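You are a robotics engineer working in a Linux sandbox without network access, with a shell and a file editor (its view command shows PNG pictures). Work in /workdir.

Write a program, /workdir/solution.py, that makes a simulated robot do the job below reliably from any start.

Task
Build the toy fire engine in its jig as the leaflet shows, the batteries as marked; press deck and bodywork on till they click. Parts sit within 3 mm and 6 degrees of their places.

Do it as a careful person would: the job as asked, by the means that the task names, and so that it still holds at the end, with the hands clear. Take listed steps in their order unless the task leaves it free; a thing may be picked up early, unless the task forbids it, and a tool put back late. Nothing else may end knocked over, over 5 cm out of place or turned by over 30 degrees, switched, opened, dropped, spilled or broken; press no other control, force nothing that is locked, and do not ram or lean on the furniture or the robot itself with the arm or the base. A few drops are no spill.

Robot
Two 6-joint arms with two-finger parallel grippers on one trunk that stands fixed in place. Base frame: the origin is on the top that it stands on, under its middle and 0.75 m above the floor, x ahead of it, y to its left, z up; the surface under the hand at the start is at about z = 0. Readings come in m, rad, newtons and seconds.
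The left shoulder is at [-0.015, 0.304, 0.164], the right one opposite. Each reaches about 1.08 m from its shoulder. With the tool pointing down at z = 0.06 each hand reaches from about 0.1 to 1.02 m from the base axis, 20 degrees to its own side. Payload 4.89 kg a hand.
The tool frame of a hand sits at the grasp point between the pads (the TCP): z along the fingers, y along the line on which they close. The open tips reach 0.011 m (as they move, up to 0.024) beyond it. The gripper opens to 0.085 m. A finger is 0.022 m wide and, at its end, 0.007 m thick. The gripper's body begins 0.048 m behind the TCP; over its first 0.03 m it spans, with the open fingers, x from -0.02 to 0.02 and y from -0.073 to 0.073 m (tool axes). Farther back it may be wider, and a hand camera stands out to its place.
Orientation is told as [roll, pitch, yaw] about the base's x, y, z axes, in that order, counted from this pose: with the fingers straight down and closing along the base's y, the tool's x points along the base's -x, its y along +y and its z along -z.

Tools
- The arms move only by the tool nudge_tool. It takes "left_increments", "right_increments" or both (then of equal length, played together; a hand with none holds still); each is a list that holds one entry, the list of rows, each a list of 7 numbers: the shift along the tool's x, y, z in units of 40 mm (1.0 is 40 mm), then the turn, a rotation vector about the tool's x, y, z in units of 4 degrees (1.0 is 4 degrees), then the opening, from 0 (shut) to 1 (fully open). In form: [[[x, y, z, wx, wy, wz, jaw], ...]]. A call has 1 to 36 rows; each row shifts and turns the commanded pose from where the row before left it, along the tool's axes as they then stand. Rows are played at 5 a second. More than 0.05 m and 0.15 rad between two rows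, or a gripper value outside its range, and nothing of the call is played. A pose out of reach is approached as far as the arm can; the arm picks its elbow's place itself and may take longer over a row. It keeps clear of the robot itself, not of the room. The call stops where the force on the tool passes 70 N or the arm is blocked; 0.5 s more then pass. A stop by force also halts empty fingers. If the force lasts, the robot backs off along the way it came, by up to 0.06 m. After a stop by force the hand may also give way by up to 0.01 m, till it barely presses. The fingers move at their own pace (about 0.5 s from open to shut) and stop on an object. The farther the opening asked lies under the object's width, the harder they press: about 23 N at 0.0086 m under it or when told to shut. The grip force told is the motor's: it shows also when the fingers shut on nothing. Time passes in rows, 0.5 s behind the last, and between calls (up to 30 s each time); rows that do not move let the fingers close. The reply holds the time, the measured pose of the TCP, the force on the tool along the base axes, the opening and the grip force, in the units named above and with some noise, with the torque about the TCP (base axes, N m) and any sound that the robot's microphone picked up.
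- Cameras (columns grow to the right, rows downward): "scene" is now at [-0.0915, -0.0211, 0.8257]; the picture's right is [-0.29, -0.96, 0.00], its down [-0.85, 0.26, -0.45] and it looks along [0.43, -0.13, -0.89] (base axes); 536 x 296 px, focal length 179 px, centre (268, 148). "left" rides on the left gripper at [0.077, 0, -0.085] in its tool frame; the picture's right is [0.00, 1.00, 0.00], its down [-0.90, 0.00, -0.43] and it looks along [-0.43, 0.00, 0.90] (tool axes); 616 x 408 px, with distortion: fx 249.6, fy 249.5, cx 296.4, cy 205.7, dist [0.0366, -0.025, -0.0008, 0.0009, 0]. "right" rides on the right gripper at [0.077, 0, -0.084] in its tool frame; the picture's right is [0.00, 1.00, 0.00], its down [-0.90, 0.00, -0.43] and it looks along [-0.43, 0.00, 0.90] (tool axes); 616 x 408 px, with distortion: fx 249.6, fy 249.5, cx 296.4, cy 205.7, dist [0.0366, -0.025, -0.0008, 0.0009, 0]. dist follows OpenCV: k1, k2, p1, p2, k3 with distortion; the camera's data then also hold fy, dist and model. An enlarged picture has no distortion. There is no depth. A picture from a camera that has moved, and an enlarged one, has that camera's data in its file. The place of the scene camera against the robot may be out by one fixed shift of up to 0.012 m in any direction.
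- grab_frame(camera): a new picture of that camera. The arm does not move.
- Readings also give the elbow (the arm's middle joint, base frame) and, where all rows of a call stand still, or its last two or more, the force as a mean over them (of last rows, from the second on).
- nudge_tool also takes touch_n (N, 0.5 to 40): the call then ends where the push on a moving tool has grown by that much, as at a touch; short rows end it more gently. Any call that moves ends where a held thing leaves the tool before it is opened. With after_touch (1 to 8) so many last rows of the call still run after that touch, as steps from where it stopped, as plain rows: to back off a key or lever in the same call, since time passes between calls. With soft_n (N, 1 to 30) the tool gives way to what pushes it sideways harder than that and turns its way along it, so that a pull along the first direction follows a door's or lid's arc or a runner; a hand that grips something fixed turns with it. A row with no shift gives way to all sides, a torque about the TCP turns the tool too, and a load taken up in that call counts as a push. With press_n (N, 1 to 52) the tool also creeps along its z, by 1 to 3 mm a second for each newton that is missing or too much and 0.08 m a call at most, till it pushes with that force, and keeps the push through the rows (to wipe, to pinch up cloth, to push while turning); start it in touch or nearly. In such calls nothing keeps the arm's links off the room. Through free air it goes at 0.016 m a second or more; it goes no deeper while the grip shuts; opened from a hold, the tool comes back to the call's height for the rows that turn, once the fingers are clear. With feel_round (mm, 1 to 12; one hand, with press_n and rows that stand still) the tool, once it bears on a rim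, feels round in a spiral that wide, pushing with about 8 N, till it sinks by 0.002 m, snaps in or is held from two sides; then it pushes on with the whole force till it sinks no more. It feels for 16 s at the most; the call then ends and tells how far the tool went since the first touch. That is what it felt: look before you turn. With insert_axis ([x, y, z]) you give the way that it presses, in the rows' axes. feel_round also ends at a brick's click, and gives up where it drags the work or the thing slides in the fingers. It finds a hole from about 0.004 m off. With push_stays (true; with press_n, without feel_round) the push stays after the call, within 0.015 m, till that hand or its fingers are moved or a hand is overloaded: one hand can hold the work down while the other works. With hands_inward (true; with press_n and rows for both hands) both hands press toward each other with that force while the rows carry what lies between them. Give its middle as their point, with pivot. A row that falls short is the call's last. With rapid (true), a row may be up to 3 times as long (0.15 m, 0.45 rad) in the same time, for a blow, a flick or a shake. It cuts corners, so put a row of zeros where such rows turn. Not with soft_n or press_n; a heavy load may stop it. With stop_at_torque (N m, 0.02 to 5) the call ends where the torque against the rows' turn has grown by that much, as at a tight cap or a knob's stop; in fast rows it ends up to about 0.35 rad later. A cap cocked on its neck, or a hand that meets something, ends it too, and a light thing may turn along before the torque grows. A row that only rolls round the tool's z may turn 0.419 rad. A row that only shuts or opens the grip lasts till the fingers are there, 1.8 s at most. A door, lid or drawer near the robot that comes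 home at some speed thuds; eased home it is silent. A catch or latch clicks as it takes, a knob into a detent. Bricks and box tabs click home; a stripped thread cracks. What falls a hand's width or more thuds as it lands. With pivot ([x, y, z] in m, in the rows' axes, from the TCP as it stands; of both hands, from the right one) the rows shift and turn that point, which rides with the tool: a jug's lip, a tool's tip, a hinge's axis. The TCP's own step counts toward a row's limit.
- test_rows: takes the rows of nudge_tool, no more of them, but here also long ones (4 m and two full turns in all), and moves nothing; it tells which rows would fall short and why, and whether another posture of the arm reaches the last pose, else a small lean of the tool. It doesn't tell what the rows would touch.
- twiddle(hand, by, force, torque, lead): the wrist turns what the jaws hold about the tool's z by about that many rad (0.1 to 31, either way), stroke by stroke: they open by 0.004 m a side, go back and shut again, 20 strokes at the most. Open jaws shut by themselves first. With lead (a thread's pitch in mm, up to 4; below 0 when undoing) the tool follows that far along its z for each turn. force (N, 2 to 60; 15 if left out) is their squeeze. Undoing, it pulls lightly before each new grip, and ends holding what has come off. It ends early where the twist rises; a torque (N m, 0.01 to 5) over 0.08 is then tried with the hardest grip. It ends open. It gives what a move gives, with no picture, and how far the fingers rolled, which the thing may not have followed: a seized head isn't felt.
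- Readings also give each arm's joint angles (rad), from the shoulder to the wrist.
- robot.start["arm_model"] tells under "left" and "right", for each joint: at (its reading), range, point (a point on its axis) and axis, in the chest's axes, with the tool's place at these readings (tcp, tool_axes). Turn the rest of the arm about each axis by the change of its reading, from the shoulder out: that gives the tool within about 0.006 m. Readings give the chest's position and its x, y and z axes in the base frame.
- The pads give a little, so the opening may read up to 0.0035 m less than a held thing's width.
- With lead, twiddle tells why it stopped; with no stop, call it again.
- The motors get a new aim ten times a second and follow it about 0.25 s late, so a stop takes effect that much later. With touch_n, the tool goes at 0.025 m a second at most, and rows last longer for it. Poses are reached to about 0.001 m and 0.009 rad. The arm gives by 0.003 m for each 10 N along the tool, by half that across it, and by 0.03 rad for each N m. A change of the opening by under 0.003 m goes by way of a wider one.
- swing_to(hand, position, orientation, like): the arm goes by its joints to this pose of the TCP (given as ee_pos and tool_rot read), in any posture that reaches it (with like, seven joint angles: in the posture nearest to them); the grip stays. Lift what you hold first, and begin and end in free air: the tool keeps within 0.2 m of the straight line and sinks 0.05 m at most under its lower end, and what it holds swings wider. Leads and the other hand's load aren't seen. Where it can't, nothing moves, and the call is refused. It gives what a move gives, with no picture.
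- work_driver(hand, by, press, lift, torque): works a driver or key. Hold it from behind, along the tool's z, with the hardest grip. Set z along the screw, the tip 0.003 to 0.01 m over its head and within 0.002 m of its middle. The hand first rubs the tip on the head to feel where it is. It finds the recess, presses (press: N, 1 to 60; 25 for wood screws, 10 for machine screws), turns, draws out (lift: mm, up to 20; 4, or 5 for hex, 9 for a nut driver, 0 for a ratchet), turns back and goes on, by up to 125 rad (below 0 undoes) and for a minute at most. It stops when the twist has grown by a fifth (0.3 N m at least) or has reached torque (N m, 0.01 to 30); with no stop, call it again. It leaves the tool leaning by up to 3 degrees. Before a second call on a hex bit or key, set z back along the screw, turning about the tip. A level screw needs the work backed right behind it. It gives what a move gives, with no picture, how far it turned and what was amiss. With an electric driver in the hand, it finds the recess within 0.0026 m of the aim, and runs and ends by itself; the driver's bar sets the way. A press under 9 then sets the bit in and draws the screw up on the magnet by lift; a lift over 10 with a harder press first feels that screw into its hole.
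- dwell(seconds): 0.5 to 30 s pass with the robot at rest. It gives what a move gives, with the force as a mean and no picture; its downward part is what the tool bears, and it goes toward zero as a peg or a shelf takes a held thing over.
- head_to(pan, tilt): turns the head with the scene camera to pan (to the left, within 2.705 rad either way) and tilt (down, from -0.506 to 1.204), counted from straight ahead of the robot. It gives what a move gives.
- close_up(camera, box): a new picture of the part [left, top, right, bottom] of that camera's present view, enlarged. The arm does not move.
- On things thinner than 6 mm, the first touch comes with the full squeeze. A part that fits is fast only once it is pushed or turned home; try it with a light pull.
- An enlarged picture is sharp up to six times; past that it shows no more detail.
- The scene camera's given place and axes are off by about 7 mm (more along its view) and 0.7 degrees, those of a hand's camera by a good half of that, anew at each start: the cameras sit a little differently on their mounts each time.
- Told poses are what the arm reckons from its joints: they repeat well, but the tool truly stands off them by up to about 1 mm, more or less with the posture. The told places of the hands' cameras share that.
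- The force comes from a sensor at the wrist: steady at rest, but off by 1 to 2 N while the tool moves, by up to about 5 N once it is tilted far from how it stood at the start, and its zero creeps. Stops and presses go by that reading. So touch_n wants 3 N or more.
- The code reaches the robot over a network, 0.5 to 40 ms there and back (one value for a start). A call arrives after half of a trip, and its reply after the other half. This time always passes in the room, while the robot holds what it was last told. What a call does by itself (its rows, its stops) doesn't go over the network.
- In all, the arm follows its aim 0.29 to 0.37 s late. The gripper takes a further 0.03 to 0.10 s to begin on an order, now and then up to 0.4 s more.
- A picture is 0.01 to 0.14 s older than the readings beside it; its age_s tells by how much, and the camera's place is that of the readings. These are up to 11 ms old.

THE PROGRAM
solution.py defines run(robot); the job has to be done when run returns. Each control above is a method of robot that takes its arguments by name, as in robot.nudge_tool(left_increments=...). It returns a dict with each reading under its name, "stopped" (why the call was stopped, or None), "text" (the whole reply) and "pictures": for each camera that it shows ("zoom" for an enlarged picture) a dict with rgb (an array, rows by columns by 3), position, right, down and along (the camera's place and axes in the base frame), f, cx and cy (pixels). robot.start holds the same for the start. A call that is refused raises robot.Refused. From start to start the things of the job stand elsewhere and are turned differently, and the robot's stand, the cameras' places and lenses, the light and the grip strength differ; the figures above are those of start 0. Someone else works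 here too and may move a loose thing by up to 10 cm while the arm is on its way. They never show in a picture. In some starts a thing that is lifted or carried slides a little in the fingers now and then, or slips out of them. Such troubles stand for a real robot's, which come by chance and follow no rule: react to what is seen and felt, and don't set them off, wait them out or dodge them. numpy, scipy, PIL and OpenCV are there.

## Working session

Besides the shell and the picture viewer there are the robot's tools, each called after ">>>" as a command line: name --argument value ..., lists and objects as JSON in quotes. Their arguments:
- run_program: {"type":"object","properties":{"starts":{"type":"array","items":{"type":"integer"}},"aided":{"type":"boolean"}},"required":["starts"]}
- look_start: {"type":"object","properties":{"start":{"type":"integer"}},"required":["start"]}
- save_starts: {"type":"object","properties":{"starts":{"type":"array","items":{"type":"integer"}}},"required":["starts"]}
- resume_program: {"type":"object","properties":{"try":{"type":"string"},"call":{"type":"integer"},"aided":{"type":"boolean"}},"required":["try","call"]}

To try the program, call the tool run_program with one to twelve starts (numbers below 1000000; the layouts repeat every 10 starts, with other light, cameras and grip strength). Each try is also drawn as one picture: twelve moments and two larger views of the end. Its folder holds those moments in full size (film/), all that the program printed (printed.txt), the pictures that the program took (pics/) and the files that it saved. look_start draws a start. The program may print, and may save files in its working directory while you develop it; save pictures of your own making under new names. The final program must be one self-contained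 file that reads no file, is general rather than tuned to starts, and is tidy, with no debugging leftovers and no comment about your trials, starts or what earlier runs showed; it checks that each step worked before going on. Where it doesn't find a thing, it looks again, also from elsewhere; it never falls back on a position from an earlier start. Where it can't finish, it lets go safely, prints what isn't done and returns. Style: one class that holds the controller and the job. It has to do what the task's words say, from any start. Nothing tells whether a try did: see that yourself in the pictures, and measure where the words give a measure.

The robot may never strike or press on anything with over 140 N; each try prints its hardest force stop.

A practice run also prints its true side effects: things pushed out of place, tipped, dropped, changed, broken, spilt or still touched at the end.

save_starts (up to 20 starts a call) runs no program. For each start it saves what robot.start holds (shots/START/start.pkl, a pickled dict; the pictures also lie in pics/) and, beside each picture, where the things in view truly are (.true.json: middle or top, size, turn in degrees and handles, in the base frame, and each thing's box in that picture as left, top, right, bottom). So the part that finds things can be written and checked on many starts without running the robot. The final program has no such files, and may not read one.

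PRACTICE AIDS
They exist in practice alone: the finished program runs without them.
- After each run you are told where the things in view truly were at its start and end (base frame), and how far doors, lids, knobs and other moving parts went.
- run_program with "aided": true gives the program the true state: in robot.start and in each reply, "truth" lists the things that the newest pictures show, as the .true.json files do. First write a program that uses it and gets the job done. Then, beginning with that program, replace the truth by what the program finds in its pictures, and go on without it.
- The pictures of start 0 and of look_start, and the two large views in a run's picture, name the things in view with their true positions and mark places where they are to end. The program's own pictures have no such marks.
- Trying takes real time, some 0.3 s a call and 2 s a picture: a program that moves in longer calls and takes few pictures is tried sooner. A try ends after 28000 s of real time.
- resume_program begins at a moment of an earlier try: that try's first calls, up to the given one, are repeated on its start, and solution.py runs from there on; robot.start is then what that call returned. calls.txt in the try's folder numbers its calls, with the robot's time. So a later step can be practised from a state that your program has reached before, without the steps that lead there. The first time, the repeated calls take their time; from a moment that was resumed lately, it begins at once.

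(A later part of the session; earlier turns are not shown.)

```bash
cd /workdir && ls -la . src dev | head -100 && wc -l src/*.py && cat src/a_geom.py
```

```text
.:
total 40
drwxr-xr-x  8 agent agent 4096 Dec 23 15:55 .
drwxr-xr-x 22 root  root  4096 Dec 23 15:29 ..
drwxr-xr-x  3 agent agent 4096 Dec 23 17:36 dev
drwxr-xr-x  2 agent agent 4096 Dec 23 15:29 pics
drwxr-xr-x 17 agent agent 4096 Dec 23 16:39 runs
drwxr-xr-x 32 agent agent 4096 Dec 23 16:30 shots
-rw-r--r--  1 agent agent  516 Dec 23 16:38 solution.py
drwxr-xr-x  2 agent agent 4096 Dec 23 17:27 src
drwxr-xr-x  3 agent agent 4096 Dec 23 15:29 start0

dev:
total 29588
drwxr-xr-x 3 agent agent    4096 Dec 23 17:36 .
drwxr-xr-x 8 agent agent    4096 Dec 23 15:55 ..
drwxr-xr-x 2 agent agent    4096 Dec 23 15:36 __pycache__
-rw-r--r-- 1 agent agent     268 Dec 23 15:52 cal5.pkl
-rw-r--r-- 1 agent agent     964 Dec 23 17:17 env.py
-rw-r--r-- 1 agent agent     912 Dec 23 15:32 lay.py
-rw-r--r-- 1 agent agent 3622867 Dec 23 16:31 lefts.png
-rw-r--r-- 1 agent agent    3460 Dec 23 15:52 mfit.py
-rw-r--r-- 1 agent agent    1690 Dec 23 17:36 o1.txt
-rw-r--r-- 1 agent agent    1877 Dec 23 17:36 o2.txt
-rw-r--r-- 1 agent agent 3545183 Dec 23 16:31 rights.png
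-rw-r--r-- 1 agent agent    1836 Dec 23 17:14 s1.py
-rw-r--r-- 1 agent agent     564 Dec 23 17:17 s2.py
-rw-r--r-- 1 agent agent    2409 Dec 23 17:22 s3.py
-rw-r--r-- 1 agent agent    1460 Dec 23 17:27 s4.py
-rw-r--r-- 1 agent agent    1646 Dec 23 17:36 s5.py
-rw-r--r-- 1 agent agent 5006160 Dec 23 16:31 scenes.png
-rw-r--r-- 1 agent agent     804 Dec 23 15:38 sheet.py
-rw-r--r-- 1 agent agent     351 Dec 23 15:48 t1.py
-rw-r--r-- 1 agent agent    2184 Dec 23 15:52 t2.py
-rw-r--r-- 1 agent agent     530 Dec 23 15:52 t3.py
-rw-r--r-- 1 agent agent    6526 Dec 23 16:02 t4.py
-rw-r--r-- 1 agent agent     189 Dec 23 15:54 t5.py
-rw-r--r-- 1 agent agent     285 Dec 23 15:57 t6.py
-rw-r--r-- 1 agent agent  737891 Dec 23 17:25 v.png
-rw-r--r-- 1 agent agent    6372 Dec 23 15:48 vis0.py
-rw-r--r-- 1 agent agent     902 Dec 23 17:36 w.py
-rw-r--r-- 1 agent agent 1714834 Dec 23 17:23 world0.pkl
-rw-r--r-- 1 agent agent 1726259 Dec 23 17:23 world1.pkl
-rw-r--r-- 1 agent agent 1724978 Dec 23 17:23 world2.pkl
-rw-r--r-- 1 agent agent 1696495 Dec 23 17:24 world3.pkl
-rw-r--r-- 1 agent agent 1717509 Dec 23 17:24 world4.pkl
-rw-r--r-- 1 agent agent 1708971 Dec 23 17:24 world5.pkl
-rw-r--r-- 1 agent agent 1707714 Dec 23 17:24 world6.pkl
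-rw-r--r-- 1 agent agent 1745800 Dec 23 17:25 world7.pkl
-rw-r--r-- 1 agent agent 1710294 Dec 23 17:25 world8.pkl
-rw-r--r-- 1 agent agent 1786334 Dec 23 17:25 world9.pkl
-rw-r--r-- 1 agent agent    4652 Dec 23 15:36 xl.py

src:
total 76
drwxr-xr-x 2 agent agent  4096 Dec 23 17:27 .
drwxr-xr-x 8 agent agent  4096 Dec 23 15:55 ..
-rw-r--r-- 1 agent agent  4982 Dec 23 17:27 a_geom.py
-rw-r--r-- 1 agent agent  8026 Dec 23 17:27 b_parts.py
-rw-r--r-- 1 agent agent 10263 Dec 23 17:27 c_vision.py
-rw-r--r-- 1 agent agent  8497 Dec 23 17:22 d_find.py
-rw-r--r-- 1 agent agent  9321 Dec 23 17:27 e_arm.py
-rw-r--r-- 1 agent agent 14520 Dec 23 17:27 f_job.py
  134 src/a_geom.py
  128 src/b_parts.py
  189 src/c_vision.py
  147 src/d_find.py
  191 src/e_arm.py
  268 src/f_job.py
 1057 total
import itertools
from functools import lru_cache
from types import SimpleNamespace as Record

import cv2
import numpy as np
from numpy.linalg import inv, norm
from scipy.optimize import least_squares
from scipy.spatial import ConvexHull

MM = 1e-3
PI = np.pi
QUARTER = np.array([[0, 1], [-1, 0]])


# ---------------------------------------------------------------- poses (4 x 4 matrices)

def pose(xyz=(0, 0, 0), turn=(0, 0, 0)):
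    m = np.eye(4)
    m[:3, :3] = cv2.Rodrigues(np.array(turn, float))[0]
    m[:3, 3] = xyz
    return m


def twist(six):
    return pose(six[:3], six[3:])


def flat(x=0., y=0., z=0., yaw=0.):
    return pose((x, y, z), (0, 0, yaw))


def moved(m, points):
    return np.asarray(points) @ m[:3, :3].T + m[:3, 3]


def turn_of(m):
    return cv2.Rodrigues(np.ascontiguousarray(m[:3, :3]))[0].ravel()


def yaw_of(m):
    """Heading of a part or of the tool, told by its y axis."""
    return np.arctan2(-m[0, 1], m[1, 1])


def wrap(angle):
    return (angle + PI) % (2 * PI) - PI


def shifted(m, xyz):
    return pose(xyz) @ m


# ---------------------------------------------------------------- shapes from convex solids (mm)

def block(x0, x1, y0, y1, z0, z1, bevel=0., drop=None):
    """A box; its top edges are bevelled inward by bevel (one figure, or one for each side)."""
    b = np.broadcast_to(bevel, 4)
    drop = b.max() if drop is None else drop
    points = list(itertools.product((x0, x1), (y0, y1), (z0, z1 - drop)))
    if drop:
        points += itertools.product((x0 + b[0], x1 - b[1]), (y0 + b[2], y1 - b[3]), (z1,))
    return np.array(points, float)


def rounded(x0, x1, y0, y1, z0, z1, c):
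    """A box with all its edges chamfered by c."""
    corners = np.array(list(itertools.product((x0, x1), (y0, y1), (z0, z1))), float)
    inward = np.sign(corners.mean(0) - corners) * c
    return np.concatenate([corners + inward * (1 - axis) for axis in np.eye(3)])


def lathe(a, b, profile, axis='z', sides=24):
    """A turned solid round an axis through (a, b), from its (radius, height) profile."""
    t = np.arange(sides) * 2 * PI / sides
    points = np.concatenate([np.stack([a + r * np.cos(t), b + r * np.sin(t), np.full(sides, float(h))], 1)
                             for r, h in profile])
    return points[:, {'z': [0, 1, 2], 'y': [0, 2, 1], 'x': [2, 0, 1]}[axis]]


def peg(x, y, z0, z1, radius, tip=1.):
    return lathe(x, y, [(radius, z0), (radius, z1 - 1.5 * tip), (radius - tip, z1)], sides=18)


def mirrored(solid, x=False, y=False):
    return [solid * (sx, sy, 1) for sx in (1, -1)[:1 + x] for sy in (1, -1)[:1 + y]]


def along_edges(edges, spacing):
    return np.concatenate([np.linspace(a, b, int(norm(b - a) / spacing) + 2)[:-1] for a, b in edges])


def convex(corners, colour):
    """A convex solid (in m) with its face planes, its edges and the normals of the faces beside each edge."""
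    corners = corners * MM
    hull = ConvexHull(corners)
    eq = hull.equations
    pairs = [(i, j, k) for i, beside in enumerate(hull.neighbors) for j, k in enumerate(beside)
             if k > i and eq[i, :3] @ eq[k, :3] < .9999]
    return Record(corners=corners, colour=colour,
                  planes=eq[np.unique(np.round(eq, 5) + 0., axis=0, return_index=True)[1]],
                  edges=np.array([corners[np.delete(hull.simplices[i], j)] for i, j, _ in pairs]),
                  flanks=np.array([eq[[i, k], :3] for i, _, k in pairs]))


def shape(*groups):
    """A rigid thing from (colour, [corners of a convex solid in mm, ...]) groups."""
    solids = [convex(corners, colour) for colour, group in groups for corners in group]
    corners = np.concatenate([solid.corners for solid in solids])
    edges = np.concatenate([solid.edges for solid in solids])
    outline = np.concatenate([corners, along_edges(edges, 5 * MM)])
    return Record(solids=solids, corners=corners, low=corners.min(0), high=corners.max(0), edges=edges,
                  flanks=np.concatenate([solid.flanks for solid in solids]),
                  outline=outline[np.unique(np.round(outline / (4 * MM)), axis=0, return_index=True)[1]])


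def joined(scene):
    """One shape from several (shape, pose)."""
    return shape(*[(solid.colour, [moved(place, solid.corners) / MM]) for body, place in scene
                   for solid in body.solids])


def gap(points, scene, limit):
    """The least distance from the points to a scene of (shape, pose); limit where all are farther."""
    low, high = points.min(0) - limit, points.max(0) + limit
    for body, place in scene:
        corners = moved(place, body.corners)
        if (corners.min(0) > high).any() or (corners.max(0) < low).any():
            continue
        local = moved(inv(place), points)
        local = local[((local > body.low - limit) & (local < body.high + limit)).all(1)]
        for solid in body.solids if len(local) else ():
            limit = min(limit, (local @ solid.planes[:, :3].T + solid.planes[:, 3]).max(1).min())
    return limit
```

```bash
cd /workdir && cat src/b_parts.py
```

```text
# ---------------------------------------------------------------- the kit (mm; x is the front, z = 0 the underside)

MAT, CREAM, STEEL, WHITE = (105, 150, 122), (240, 232, 175), (150, 150, 150), (222, 222, 216)
GREY, DARK, CLOTH, BLACK, HOSE = (150, 152, 158), (85, 83, 84), (60, 56, 56), (38, 38, 38), (190, 185, 165)
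RED, ORANGE, YELLOW, GREEN, BLUE = (195, 38, 38), (225, 115, 45), (230, 195, 45), (28, 125, 82), (35, 70, 200)

AXLES_X, BAY_X, BAY_Y, MARK_X, FLOOR = (-114, -42, 100), -77.55, 14, 15, 4.4


def chassis_solids():
    solids = [block(-123, 130, -25.3, 25.3, 0, FLOOR), block(-130, -123, -6, 25.3, 0, FLOOR),
              block(-130, -123, -25.3, -18, 0, FLOOR), peg(-122, 14, FLOOR, 30, 3.1), peg(119, 0, FLOOR, 30, 3.1),
              block(-31.7, -28.7, -10, 10, FLOOR, 10.7), block(86.7, 89.7, -10, 10, FLOOR, 10.7)]
    one_side = [block(-130, 130, 25.3, 28, 0, 9), block(-28, -5, 13.7, 16.7, FLOOR, 10.7),
                block(32, 48, 13.7, 16.7, FLOOR, 10.7), block(53, 86, 10.7, 13.7, FLOOR, 10.7)]
    for x in AXLES_X:
        one_side += [block(x - 7, x + 7, 19, 24.4, FLOOR, 10.35),
                     block(x - 7, x - 2.4, 19, 24.4, FLOOR, 21.5, (.5, 2.5, 1.5, 1.5), 2.2),
                     block(x + 2.4, x + 7, 19, 24.4, FLOOR, 21.5, (2.5, .5, 1.5, 1.5), 2.2)]
    for s in (1, -1):
        one_side += [block(BAY_X - 25, BAY_X + 25, BAY_Y + s * 7.55, BAY_Y + s * 10.5, FLOOR, 9.1),
                     block(BAY_X + s * 25.8, BAY_X + s * 27.3, BAY_Y - 8, BAY_Y + 8, FLOOR, 16.2)]
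    return solids + [half for solid in one_side for half in mirrored(solid, y=True)]


def spot(x, y, z, radius):
    """The mouth of a hole in a level face."""
    return lathe(x, y, [(radius, z), (radius, z + .1)])


SHAPES = dict(
    jig=shape(
        (CREAM, [block(-158, 158, -52, 52, 0, 7, 1.5), block(-130.5, 130.5, -24.2, 24.2, 7, 21, 1),
                 block(-130.5, -123.8, -17, -7, 21, 28, (0, 1.5, 1.5, 1.5), 3),
                 *mirrored(block(131, 137.6, -20, 20, 7, 27.5, (3, 0, 1.5, 1.5), 3), x=True),
                 *mirrored(block(-18, -6, 28.6, 37.1, 7, 28, (1.5, 1.5, 3, 0), 3), y=True),
                 *mirrored(block(62, 74, 28.6, 37.1, 7, 28, (1.5, 1.5, 3, 0), 3), y=True)]),
        (STEEL, mirrored(lathe(148, 41, [(5.8, 7), (5.8, 8)]), True, True)
         + mirrored(lathe(148, 41, [(5, 7), (5, 11)], sides=6), True, True))),
    chassis=shape(
        (DARK, chassis_solids()),
        (WHITE, [bar for x in (BAY_X - MARK_X, BAY_X + MARK_X)
                 for bar in mirrored(block(x - 4.5, x + 4.5, BAY_Y - 1, BAY_Y + 1, FLOOR, FLOOR + .1), y=True)])),
    axle=shape(
        (BLACK, mirrored(lathe(0, 21.7, [(19.7, 29), (21.7, 31), (21.7, 41), (19.7, 43)], 'y', 32), y=True)),
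        (WHITE, [lathe(0, 21.7, [(5.5, -10), (5.5, 10)], 'y')]),
        (STEEL, [lathe(0, 21.7, [(1.5, -29), (1.5, 29)], 'y', 18),
                 *mirrored(lathe(0, 21.7, [(13, 43), (13, 43.3)], 'y'), y=True)])),
    battery=shape(
        (GREEN, [lathe(0, 7, [(7, -24.7), (7, 9.9)], 'x')]),
        (WHITE, [lathe(0, 7, [(7, 9.9), (7, 23.7)], 'x'), lathe(0, 7, [(2.7, 23.7), (2.7, 24.8)], 'x')])),
    rest=shape(
        (CREAM, [block(-20, 20, -37, 37, 0, 5, 1), *mirrored(block(-18, 18, 13.7, 16, 5, 7.8, .7), y=True),
                 *mirrored(block(-18, 18, 30, 32.3, 5, 7.8, .7), y=True)])),
    gearbox=shape((BLACK, [block(-57, 21, -12.8, 12.8, 0, 21.4, 1), block(21, 57, -9.8, 9.8, 0, 21.4, 1)])),
    deck=shape(
        (GREY, [block(-130, 130, -28, 28, 0, 21), block(71.6, 127.2, -25.1, 25.1, 21, 27.3, 1.5),
                peg(-52, 0, 21, 28.5, 3), peg(48.4, 0, 21, 28.5, 3),
                *mirrored(peg(-110.5, 14.5, 21, 35, 2.5), y=True), *mirrored(peg(88.8, 11, 27.3, 32.7, 2.5), y=True)]),
        (WHITE, [block(130, 136, -28, 28, 2, 12, 1)]),
        (BLACK, [spot(-122, 14, 21, 3.2)])),
    reel=shape(
        (ORANGE, [lathe(0, 0, [(13, 0), (13, 2.5)], sides=32), lathe(0, 0, [(13, 17.5), (13, 20)], sides=32)]),
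        (HOSE, [lathe(0, 0, [(12.7, 2.5), (12.7, 17.5)], sides=32)]),
        (BLACK, [spot(0, 0, 20, 3.3)])),
    seat=shape((CLOTH, [rounded(-11, 11, -20, 20, 0, 9.4, 1), rounded(-11, 11, -20, 20, 9.4, 15, 2),
                        rounded(-11, -4, -20, 20, 13, 33, 2)])),
    tank=shape(
        (RED, [block(-71, 71, -28, 28, 0, 44, 1), peg(-59, 0, 44, 51, 2.5), peg(-41, 0, 44, 51, 2.5)]),
        (WHITE, [block(54, 60, -13, 13, 44, 58)])),
    cab=shape((RED, [block(-31, 31, -28, 28, 0, 52, 1.5), *mirrored(peg(13, 13, 52, 58.5, 2.5), y=True)])),
    turntable=shape((YELLOW, [lathe(0, 0, [(19, 0), (19, 13.2), (18.2, 14)], sides=32), peg(-6, 0, 14, 21, 2.5),
                              peg(9, 0, 14, 21, 2.5), block(-18, -14.5, -8, 8, 14, 24, .8)])),
    lightbar=shape(
        (BLUE, [rounded(-7, 7, -22, 22, 0, 8.2, 1), rounded(-7, 7, -22, 22, 8.2, 15, 2.5)]),
        (WHITE, [block(-7.2, 7.2, -4, 4, 8.2, 15.3)])),
    ladder=shape(
        (WHITE, [block(-82, -51, -13, 13, 0, 12), *mirrored(block(-51, 82, 9.9, 13, 0, 12), y=True),
                 *[block(x - 1.5, x + 1.5, -9.9, 9.9, 0, 3.5) for x in range(-40, 78, 13)]]),
        (DARK, [spot(-74, 0, 12, 3), spot(-59, 0, 12, 3)])))


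# ---------------------------------------------------------------- the leaflet

def step(name, on, x, y, z, entry, click=False):
    """A part's place on the one that carries it; entry is how far above that place it first meets a guide."""
    return Record(name=name, kind=name.split()[-1], on=on, seat=flat(x * MM, y * MM, z * MM), entry=entry * MM,
                  click=click)


STEPS = [step('chassis', 'jig', 0, 0, 21, 7),
         *[step(name + ' axle', 'chassis', x, 0, -9.85, 11.2) for name, x in zip(('rear', 'middle', 'front'), AXLES_X)],
         step('left battery', 'chassis', BAY_X, BAY_Y, FLOOR, 11.8),
         step('right battery', 'chassis', BAY_X, -BAY_Y, FLOOR, 11.8),
         step('gearbox', 'chassis', 29, 0, FLOOR, 6.3),
         step('deck', 'chassis', 0, 0, 9, 21, click=True),
         step('left reel', 'deck', -110.5, 14.5, 21, 14), step('right reel', 'deck', -110.5, -14.5, 21, 14),
         step('seat', 'deck', 88.8, 0, 27.3, 5.4),
         step('tank', 'deck', -7, 0, 21, 7.5, click=True), step('cab', 'deck', 99, 0, 21, 39.3, click=True),
         step('turntable', 'tank', -50, 0, 44, 7), step('lightbar', 'cab', 13, 0, 52, 6.5),
         step('ladder', 'turntable', 68, 0, 14, 7)]


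def grips(width, tips, xs=(0,), ys=(0,), yaws=(0,), lean=30, cost=0.):
    """Ways to hold a part, the best first: the fingertips come down to the height tips, and may lean (degrees)."""
    return [Record(width=width, tips=tips, x=x, y=y, yaw=np.radians(yaw + flip), lean=np.radians(tilt),
                   cost=cost + .4 * rank + (tilt / 10) ** 2 * .35 + .4 * bool(tilt))
            for rank, x in enumerate(xs) for y in ys for yaw in yaws for flip in (0, 180)
            for tilt in range(-lean, lean + 1, 10)]


GRIPS = dict(
    chassis=grips(56, 1.5, xs=(8, 28, 46)), axle=grips(14, 34, ys=(36, -36), lean=0), battery=grips(14, 4.5, lean=10),
    gearbox=grips(25.6, 8, xs=(-5, -25, 8)), deck=grips(56, 3, xs=(5, 28, 50)), reel=grips(26, 1.5, yaws=(90,)),
    seat=grips(40, 1.5) + grips(22, 1.5, yaws=(90,), cost=1), tank=grips(56, 20, xs=(0, 25, -20)), cab=grips(56, 26),
    turntable=grips(38, 1.5, yaws=(0,)) + grips(38, 1.5, yaws=(45, 90, 135), cost=.4),
    lightbar=grips(14, 1.5, yaws=(90,)) + grips(44, 1.5, cost=.3), ladder=grips(26, 1.5, xs=(-40, -64, -15, 10)))

# (turn that leaves a part as it is, cost of gripping it so)
ALIKE = dict(
    axle=[(flat(yaw=flip) @ flat(z=.0217) @ pose(turn=(0, spin, 0)) @ flat(z=-.0217), 6 * spin ** 2 + abs(spin))
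          for flip in (0, PI) for spin in np.radians([0, 15, -15, 30, -30])],
    reel=[(flat(yaw=k * PI / 6), 0) for k in range(12)], lightbar=[(flat(), 0), (flat(yaw=PI), 0)])

# How a part may lie on the bench: as it was laid out, and otherwise.
LIES = {kind: [flat()] for kind in SHAPES} | dict(battery=[flat(z=5 * MM), flat()])
```

```bash
cd /workdir && cat src/c_vision.py
```

```text
# ---------------------------------------------------------------- fitting shapes to pictures

def tone(rgb):
    """Brightness and two hues on a log scale, so that steps do not depend on exposure or colour cast."""
    mix = np.array([[.33, 1.4, 0], [.34, -1.4, -.7], [.33, 0, .7]], np.float32)
    return np.log(np.asarray(rgb, np.float32) + 16) @ mix


def as_view(picture, mount=np.eye(4), hidden_by=()):
    """A picture without distortion and its camera's pose; mount corrects the pose that the robot tells."""
    rgb, f = np.asarray(picture['rgb']), picture['f']
    centre = np.array([picture['cx'], picture['cy']]) - .5
    if picture.get('dist') is not None:
        lens, pinhole = (np.array([[f, 0, centre[0]], [0, fy, centre[1]], [0, 0, 1]])
                         for fy in (picture.get('fy', f), f))
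        maps = cv2.initUndistortRectifyMap(lens, np.array(picture['dist']), None, pinhole, rgb.shape[1::-1],
                                           cv2.CV_32FC1)
        rgb = cv2.remap(rgb, *maps, cv2.INTER_LINEAR, borderMode=cv2.BORDER_REPLICATE)
    u, _, v = np.linalg.svd(np.array([picture['right'], picture['down'], picture['along']]).T)
    told = pose(picture['position'])
    told[:3, :3] = u @ v
    return Record(rgb=rgb, tone=cv2.GaussianBlur(tone(rgb), (0, 0), .7), f=f, centre=centre, told=told,
                  size=np.array(rgb.shape[1::-1]), camera=told @ mount, hidden_by=list(hidden_by))


def coarser(view, place, pixel):
    """The view shrunk till a pixel spans so many mm at place; never enlarged."""
    scale = norm(place[:3, 3] - view.camera[:3, 3]) / view.f / (pixel * MM)
    if scale > .9:
        return view
    small = cv2.resize(view.rgb, None, fx=scale, fy=scale, interpolation=cv2.INTER_AREA)
    return Record(**dict(vars(view), rgb=small, tone=cv2.GaussianBlur(tone(small), (0, 0), .6), f=view.f * scale,
                         centre=(view.centre + .5) * scale - .5, size=np.array(small.shape[1::-1])))


def project(view, points):
    seen = moved(inv(view.camera), points)
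    return view.f * seen[..., :2] / np.maximum(seen[..., 2:], 1e-3) + view.centre


def in_frame(view, pixels, border=3):
    return ((pixels >= border) & (pixels <= view.size - 1 - border)).all(-1)


def cast(view, scene, pixels):
    """Depth and expected colour at these pixels, in a scene of (shape, pose) on the mat."""
    rays = np.column_stack([(pixels - view.centre) / view.f, np.ones(len(pixels))])
    depth = np.full(len(rays), np.inf)
    colour = np.tile(np.array(MAT, float), (len(rays), 1))
    for body, place in scene:
        local = inv(place) @ view.camera
        way = rays @ local[:3, :3].T
        for solid in body.solids:
            seen = (solid.corners - local[:3, 3]) @ local[:3, :3]
            seen = seen[:, :2] / np.maximum(seen[:, 2:], 1e-3)
            near = np.flatnonzero(((rays[:, :2] >= seen.min(0)) & (rays[:, :2] <= seen.max(0))).all(1))
            if not len(near):
                continue
            normals = solid.planes[:, :3]
            slope = way[near] @ normals.T + 1e-12
            t = -(normals @ local[:3, 3] + solid.planes[:, 3]) / slope
            entry = np.where(slope < 0, t, -1)
            face, entry = entry.argmax(1), entry.max(1)
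            hit = (entry > 0) & (entry < np.where(slope > 0, t, np.inf).min(1)) & (entry < depth[near])
            depth[near[hit]] = entry[hit]
            shade = .55 + .45 * np.clip(normals[face[hit]] @ place[2, :3], -.3, 1)
            colour[near[hit]] = np.outer(shade, solid.colour)
    return depth, colour


def visible_edges(view, body, place, others=(), spacing=4.):
    """Points on the edges that the camera should see, each with its direction and its expected colour step."""
    a, b = body.edges.transpose(1, 0, 2)
    facing = np.einsum('ekj,ej->ek', body.flanks, moved(inv(place), view.camera[:3, 3]) - a) > 0
    sharp = body.flanks.prod(1).sum(1) < .92
    a, b = body.edges[(facing[:, 0] != facing[:, 1]) | (sharp & facing.all(1))].transpose(1, 0, 2)
    span = project(view, moved(place, b)) - project(view, moved(place, a))
    length = norm(span, axis=1) + 1e-9
    count = np.clip(np.round(length / spacing), 1, 300).astype(int)
    of = np.repeat(np.arange(len(a)), count)
    along = (np.arange(len(of)) - (np.cumsum(count) - count)[of] + .5) / count[of]
    points = a[of] + (b - a)[of] * along[:, None]
    pixels = project(view, moved(place, points))
    depth = moved(inv(view.camera) @ place, points)[:, 2]
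    inside = (depth > .03) & in_frame(view, pixels)
    of, points, pixels, depth = of[inside], points[inside], pixels[inside], depth[inside]
    across = (span / length[:, None])[of] @ QUARTER
    nearest, colour = cast(view, [(body, place), *others],
                           np.concatenate([pixels + k * across for k in (-.8, 0, .8)]))
    nearest = np.minimum(nearest.reshape(3, -1)[1], cast(view, view.hidden_by, pixels)[0])
    colour = tone(colour).reshape(3, -1, 3)
    step = colour[2] - colour[0]
    contrast = norm(step, axis=1)
    weight = np.minimum(1, length / count / spacing)[of] * np.minimum(1, contrast / .5)
    keep = (nearest > depth - .3 * MM) & (contrast > .15)
    return Record(points=points[keep], across=across[keep], weight=weight[keep],
                  step=step[keep] / contrast[keep, None])


def edge_profiles(view, edges, place, reach):
    """How strongly the picture steps as expected, at each whole pixel from -reach to reach across the edges."""
    line = (project(view, moved(place, edges.points))[:, None]
            + np.arange(-reach - 1, reach + 2)[:, None] * edges.across[:, None])
    total = sum(cv2.remap(view.tone, (line + k * edges.across[:, None] @ QUARTER).astype(np.float32), None,
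                          cv2.INTER_LINEAR, borderMode=cv2.BORDER_REPLICATE) for k in (-1.5, 0, 1.5))
    return np.einsum('nkc,nc->nk', total[:, 2:] - total[:, :-2], edges.step) / 3


def edge_offsets(view, edges, place, reach):
    """For each edge point, how far off (pixels) the matching step lies and how clear it is (0 to 1)."""
    g = edge_profiles(view, edges, place, reach + 1)
    offsets = np.arange(-reach, reach + 1)
    left, mid, right = g[:, :-2], g[:, 1:-1], g[:, 2:]
    clear = np.where((mid >= left) & (mid > right) & (mid > .04), mid / (np.abs(mid) + .15), 0)
    at = np.arange(len(g)), (clear * np.exp(-(offsets / reach) ** 2)).argmax(1)
    fraction = .5 * (left - right)[at] / np.minimum((left - 2 * mid + right)[at], -1e-6)
    return offsets[at[1]] + np.clip(fraction, -1, 1), clear[at]


def edge_slopes(view, edges, place, frame):
    """Pixels that each edge point moves across its edge, for a shift along or a turn about the frame's axes."""
    seen, frame = moved(inv(view.camera) @ place, edges.points), inv(view.camera) @ frame
    g = np.column_stack([edges.across, -(edges.across * seen[:, :2]).sum(1) / seen[:, 2]]) * view.f / seen[:, 2:]
    return np.hstack([g @ frame[:3, :3], np.cross(seen - frame[:3, 3], g) @ frame[:3, :3]])


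def search(view, body, place, spans, others=(), pivot=np.eye(4)):
    """The best pose on a grid round place; spans are its half sizes along and about the pivot's axes."""
    view = coarser(view, place, 1.)
    edges = visible_edges(view, body, place, others)
    if len(edges.weight) < 8:
        return place
    slopes = edge_slopes(view, edges, place, place @ pivot)
    travel = np.abs(slopes).max(0) * spans
    steps = np.array(list(itertools.product(*[span * np.linspace(-1, 1, 2 * min(int(pixels / 1.5), 10) + 1)
                                              if pixels >= 1.5 else [0.] for span, pixels in zip(spans, travel)])))
    reach = int(travel.sum()) + 2
    g = np.maximum(edge_profiles(view, edges, place, reach), 0)
    g = cv2.blur(g / (g + .15), (3, 1)) * edges.weight[:, None]
    score = sum(row[np.round(steps @ slope).astype(int) + reach] for row, slope in zip(g, slopes))
    return place @ pivot @ twist(steps[np.argmax(score)]) @ inv(pivot)


def robust_step(slopes, offsets, weight, reach, spread, so_far):
    """Least squares that ignores stray edges and keeps within the spread of where the fit began."""
    step, stiff = np.zeros(len(spread)), np.diag(1 / (np.array(spread, float) + 1e-7) ** 2)
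    for _ in range(5):
        w = weight / (1 + ((offsets - slopes @ step) / (.6 * reach)) ** 2) ** 2
        step = np.linalg.solve(slopes.T @ (slopes * w[:, None]) + 4 * stiff,
                               slopes.T @ (w * offsets) - 4 * stiff @ so_far)
    return step


def fit(view, body, place, spread, others=(), pivot=np.eye(4), pixels=(1., .5, .25)):
    """The pose refined from coarse to fine, and the share of its edges that the picture bears out."""
    so_far, shares = np.zeros(6), []
    for pixel in pixels:
        level = coarser(view, place, pixel)
        edges = visible_edges(level, body, place, others)
        if len(edges.weight) < 8:
            return place, 0.
        for reach in (3, 2, 2):
            offsets, clear = edge_offsets(level, edges, place, reach)
            slopes = edge_slopes(level, edges, place, place @ pivot)
            step = robust_step(slopes, offsets, edges.weight * clear, reach, spread, so_far)
            so_far += step
            place = place @ pivot @ twist(step) @ inv(pivot)
        shares.append(np.average(clear * np.exp(-(offsets - slopes @ step) ** 2 / 2), weights=edges.weight))
    return place, float(np.mean(shares))


def share_in_sight(view, body, place):
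    points = moved(place, body.outline)
    pixels = project(view, points)
    clear = cast(view, view.hidden_by, pixels)[0] > moved(inv(view.camera), points)[:, 2]
    return np.mean(in_frame(view, pixels) & clear)


def solve_mount(seen, jig, doubt):
    """The camera's error on its mount and the jig's pose, from (told camera pose, jig as that camera saw it)."""
    def misfit(x):
        errors = [inv(jig @ flat(*x[6:8], 0, x[8])) @ told @ twist(x[:6]) @ local for told, local in seen]
        return np.concatenate([*[np.append(e[:3, 3] / (.5 * MM), turn_of(e) / .003) for e in errors],
                               x[:3] / .006, x[3:6] / .01, x[6:8] / doubt])

    x = least_squares(misfit, np.zeros(9), x_scale=.01, diff_step=None).x
    return twist(x[:6]), jig @ flat(*x[6:8], 0, x[8])
```

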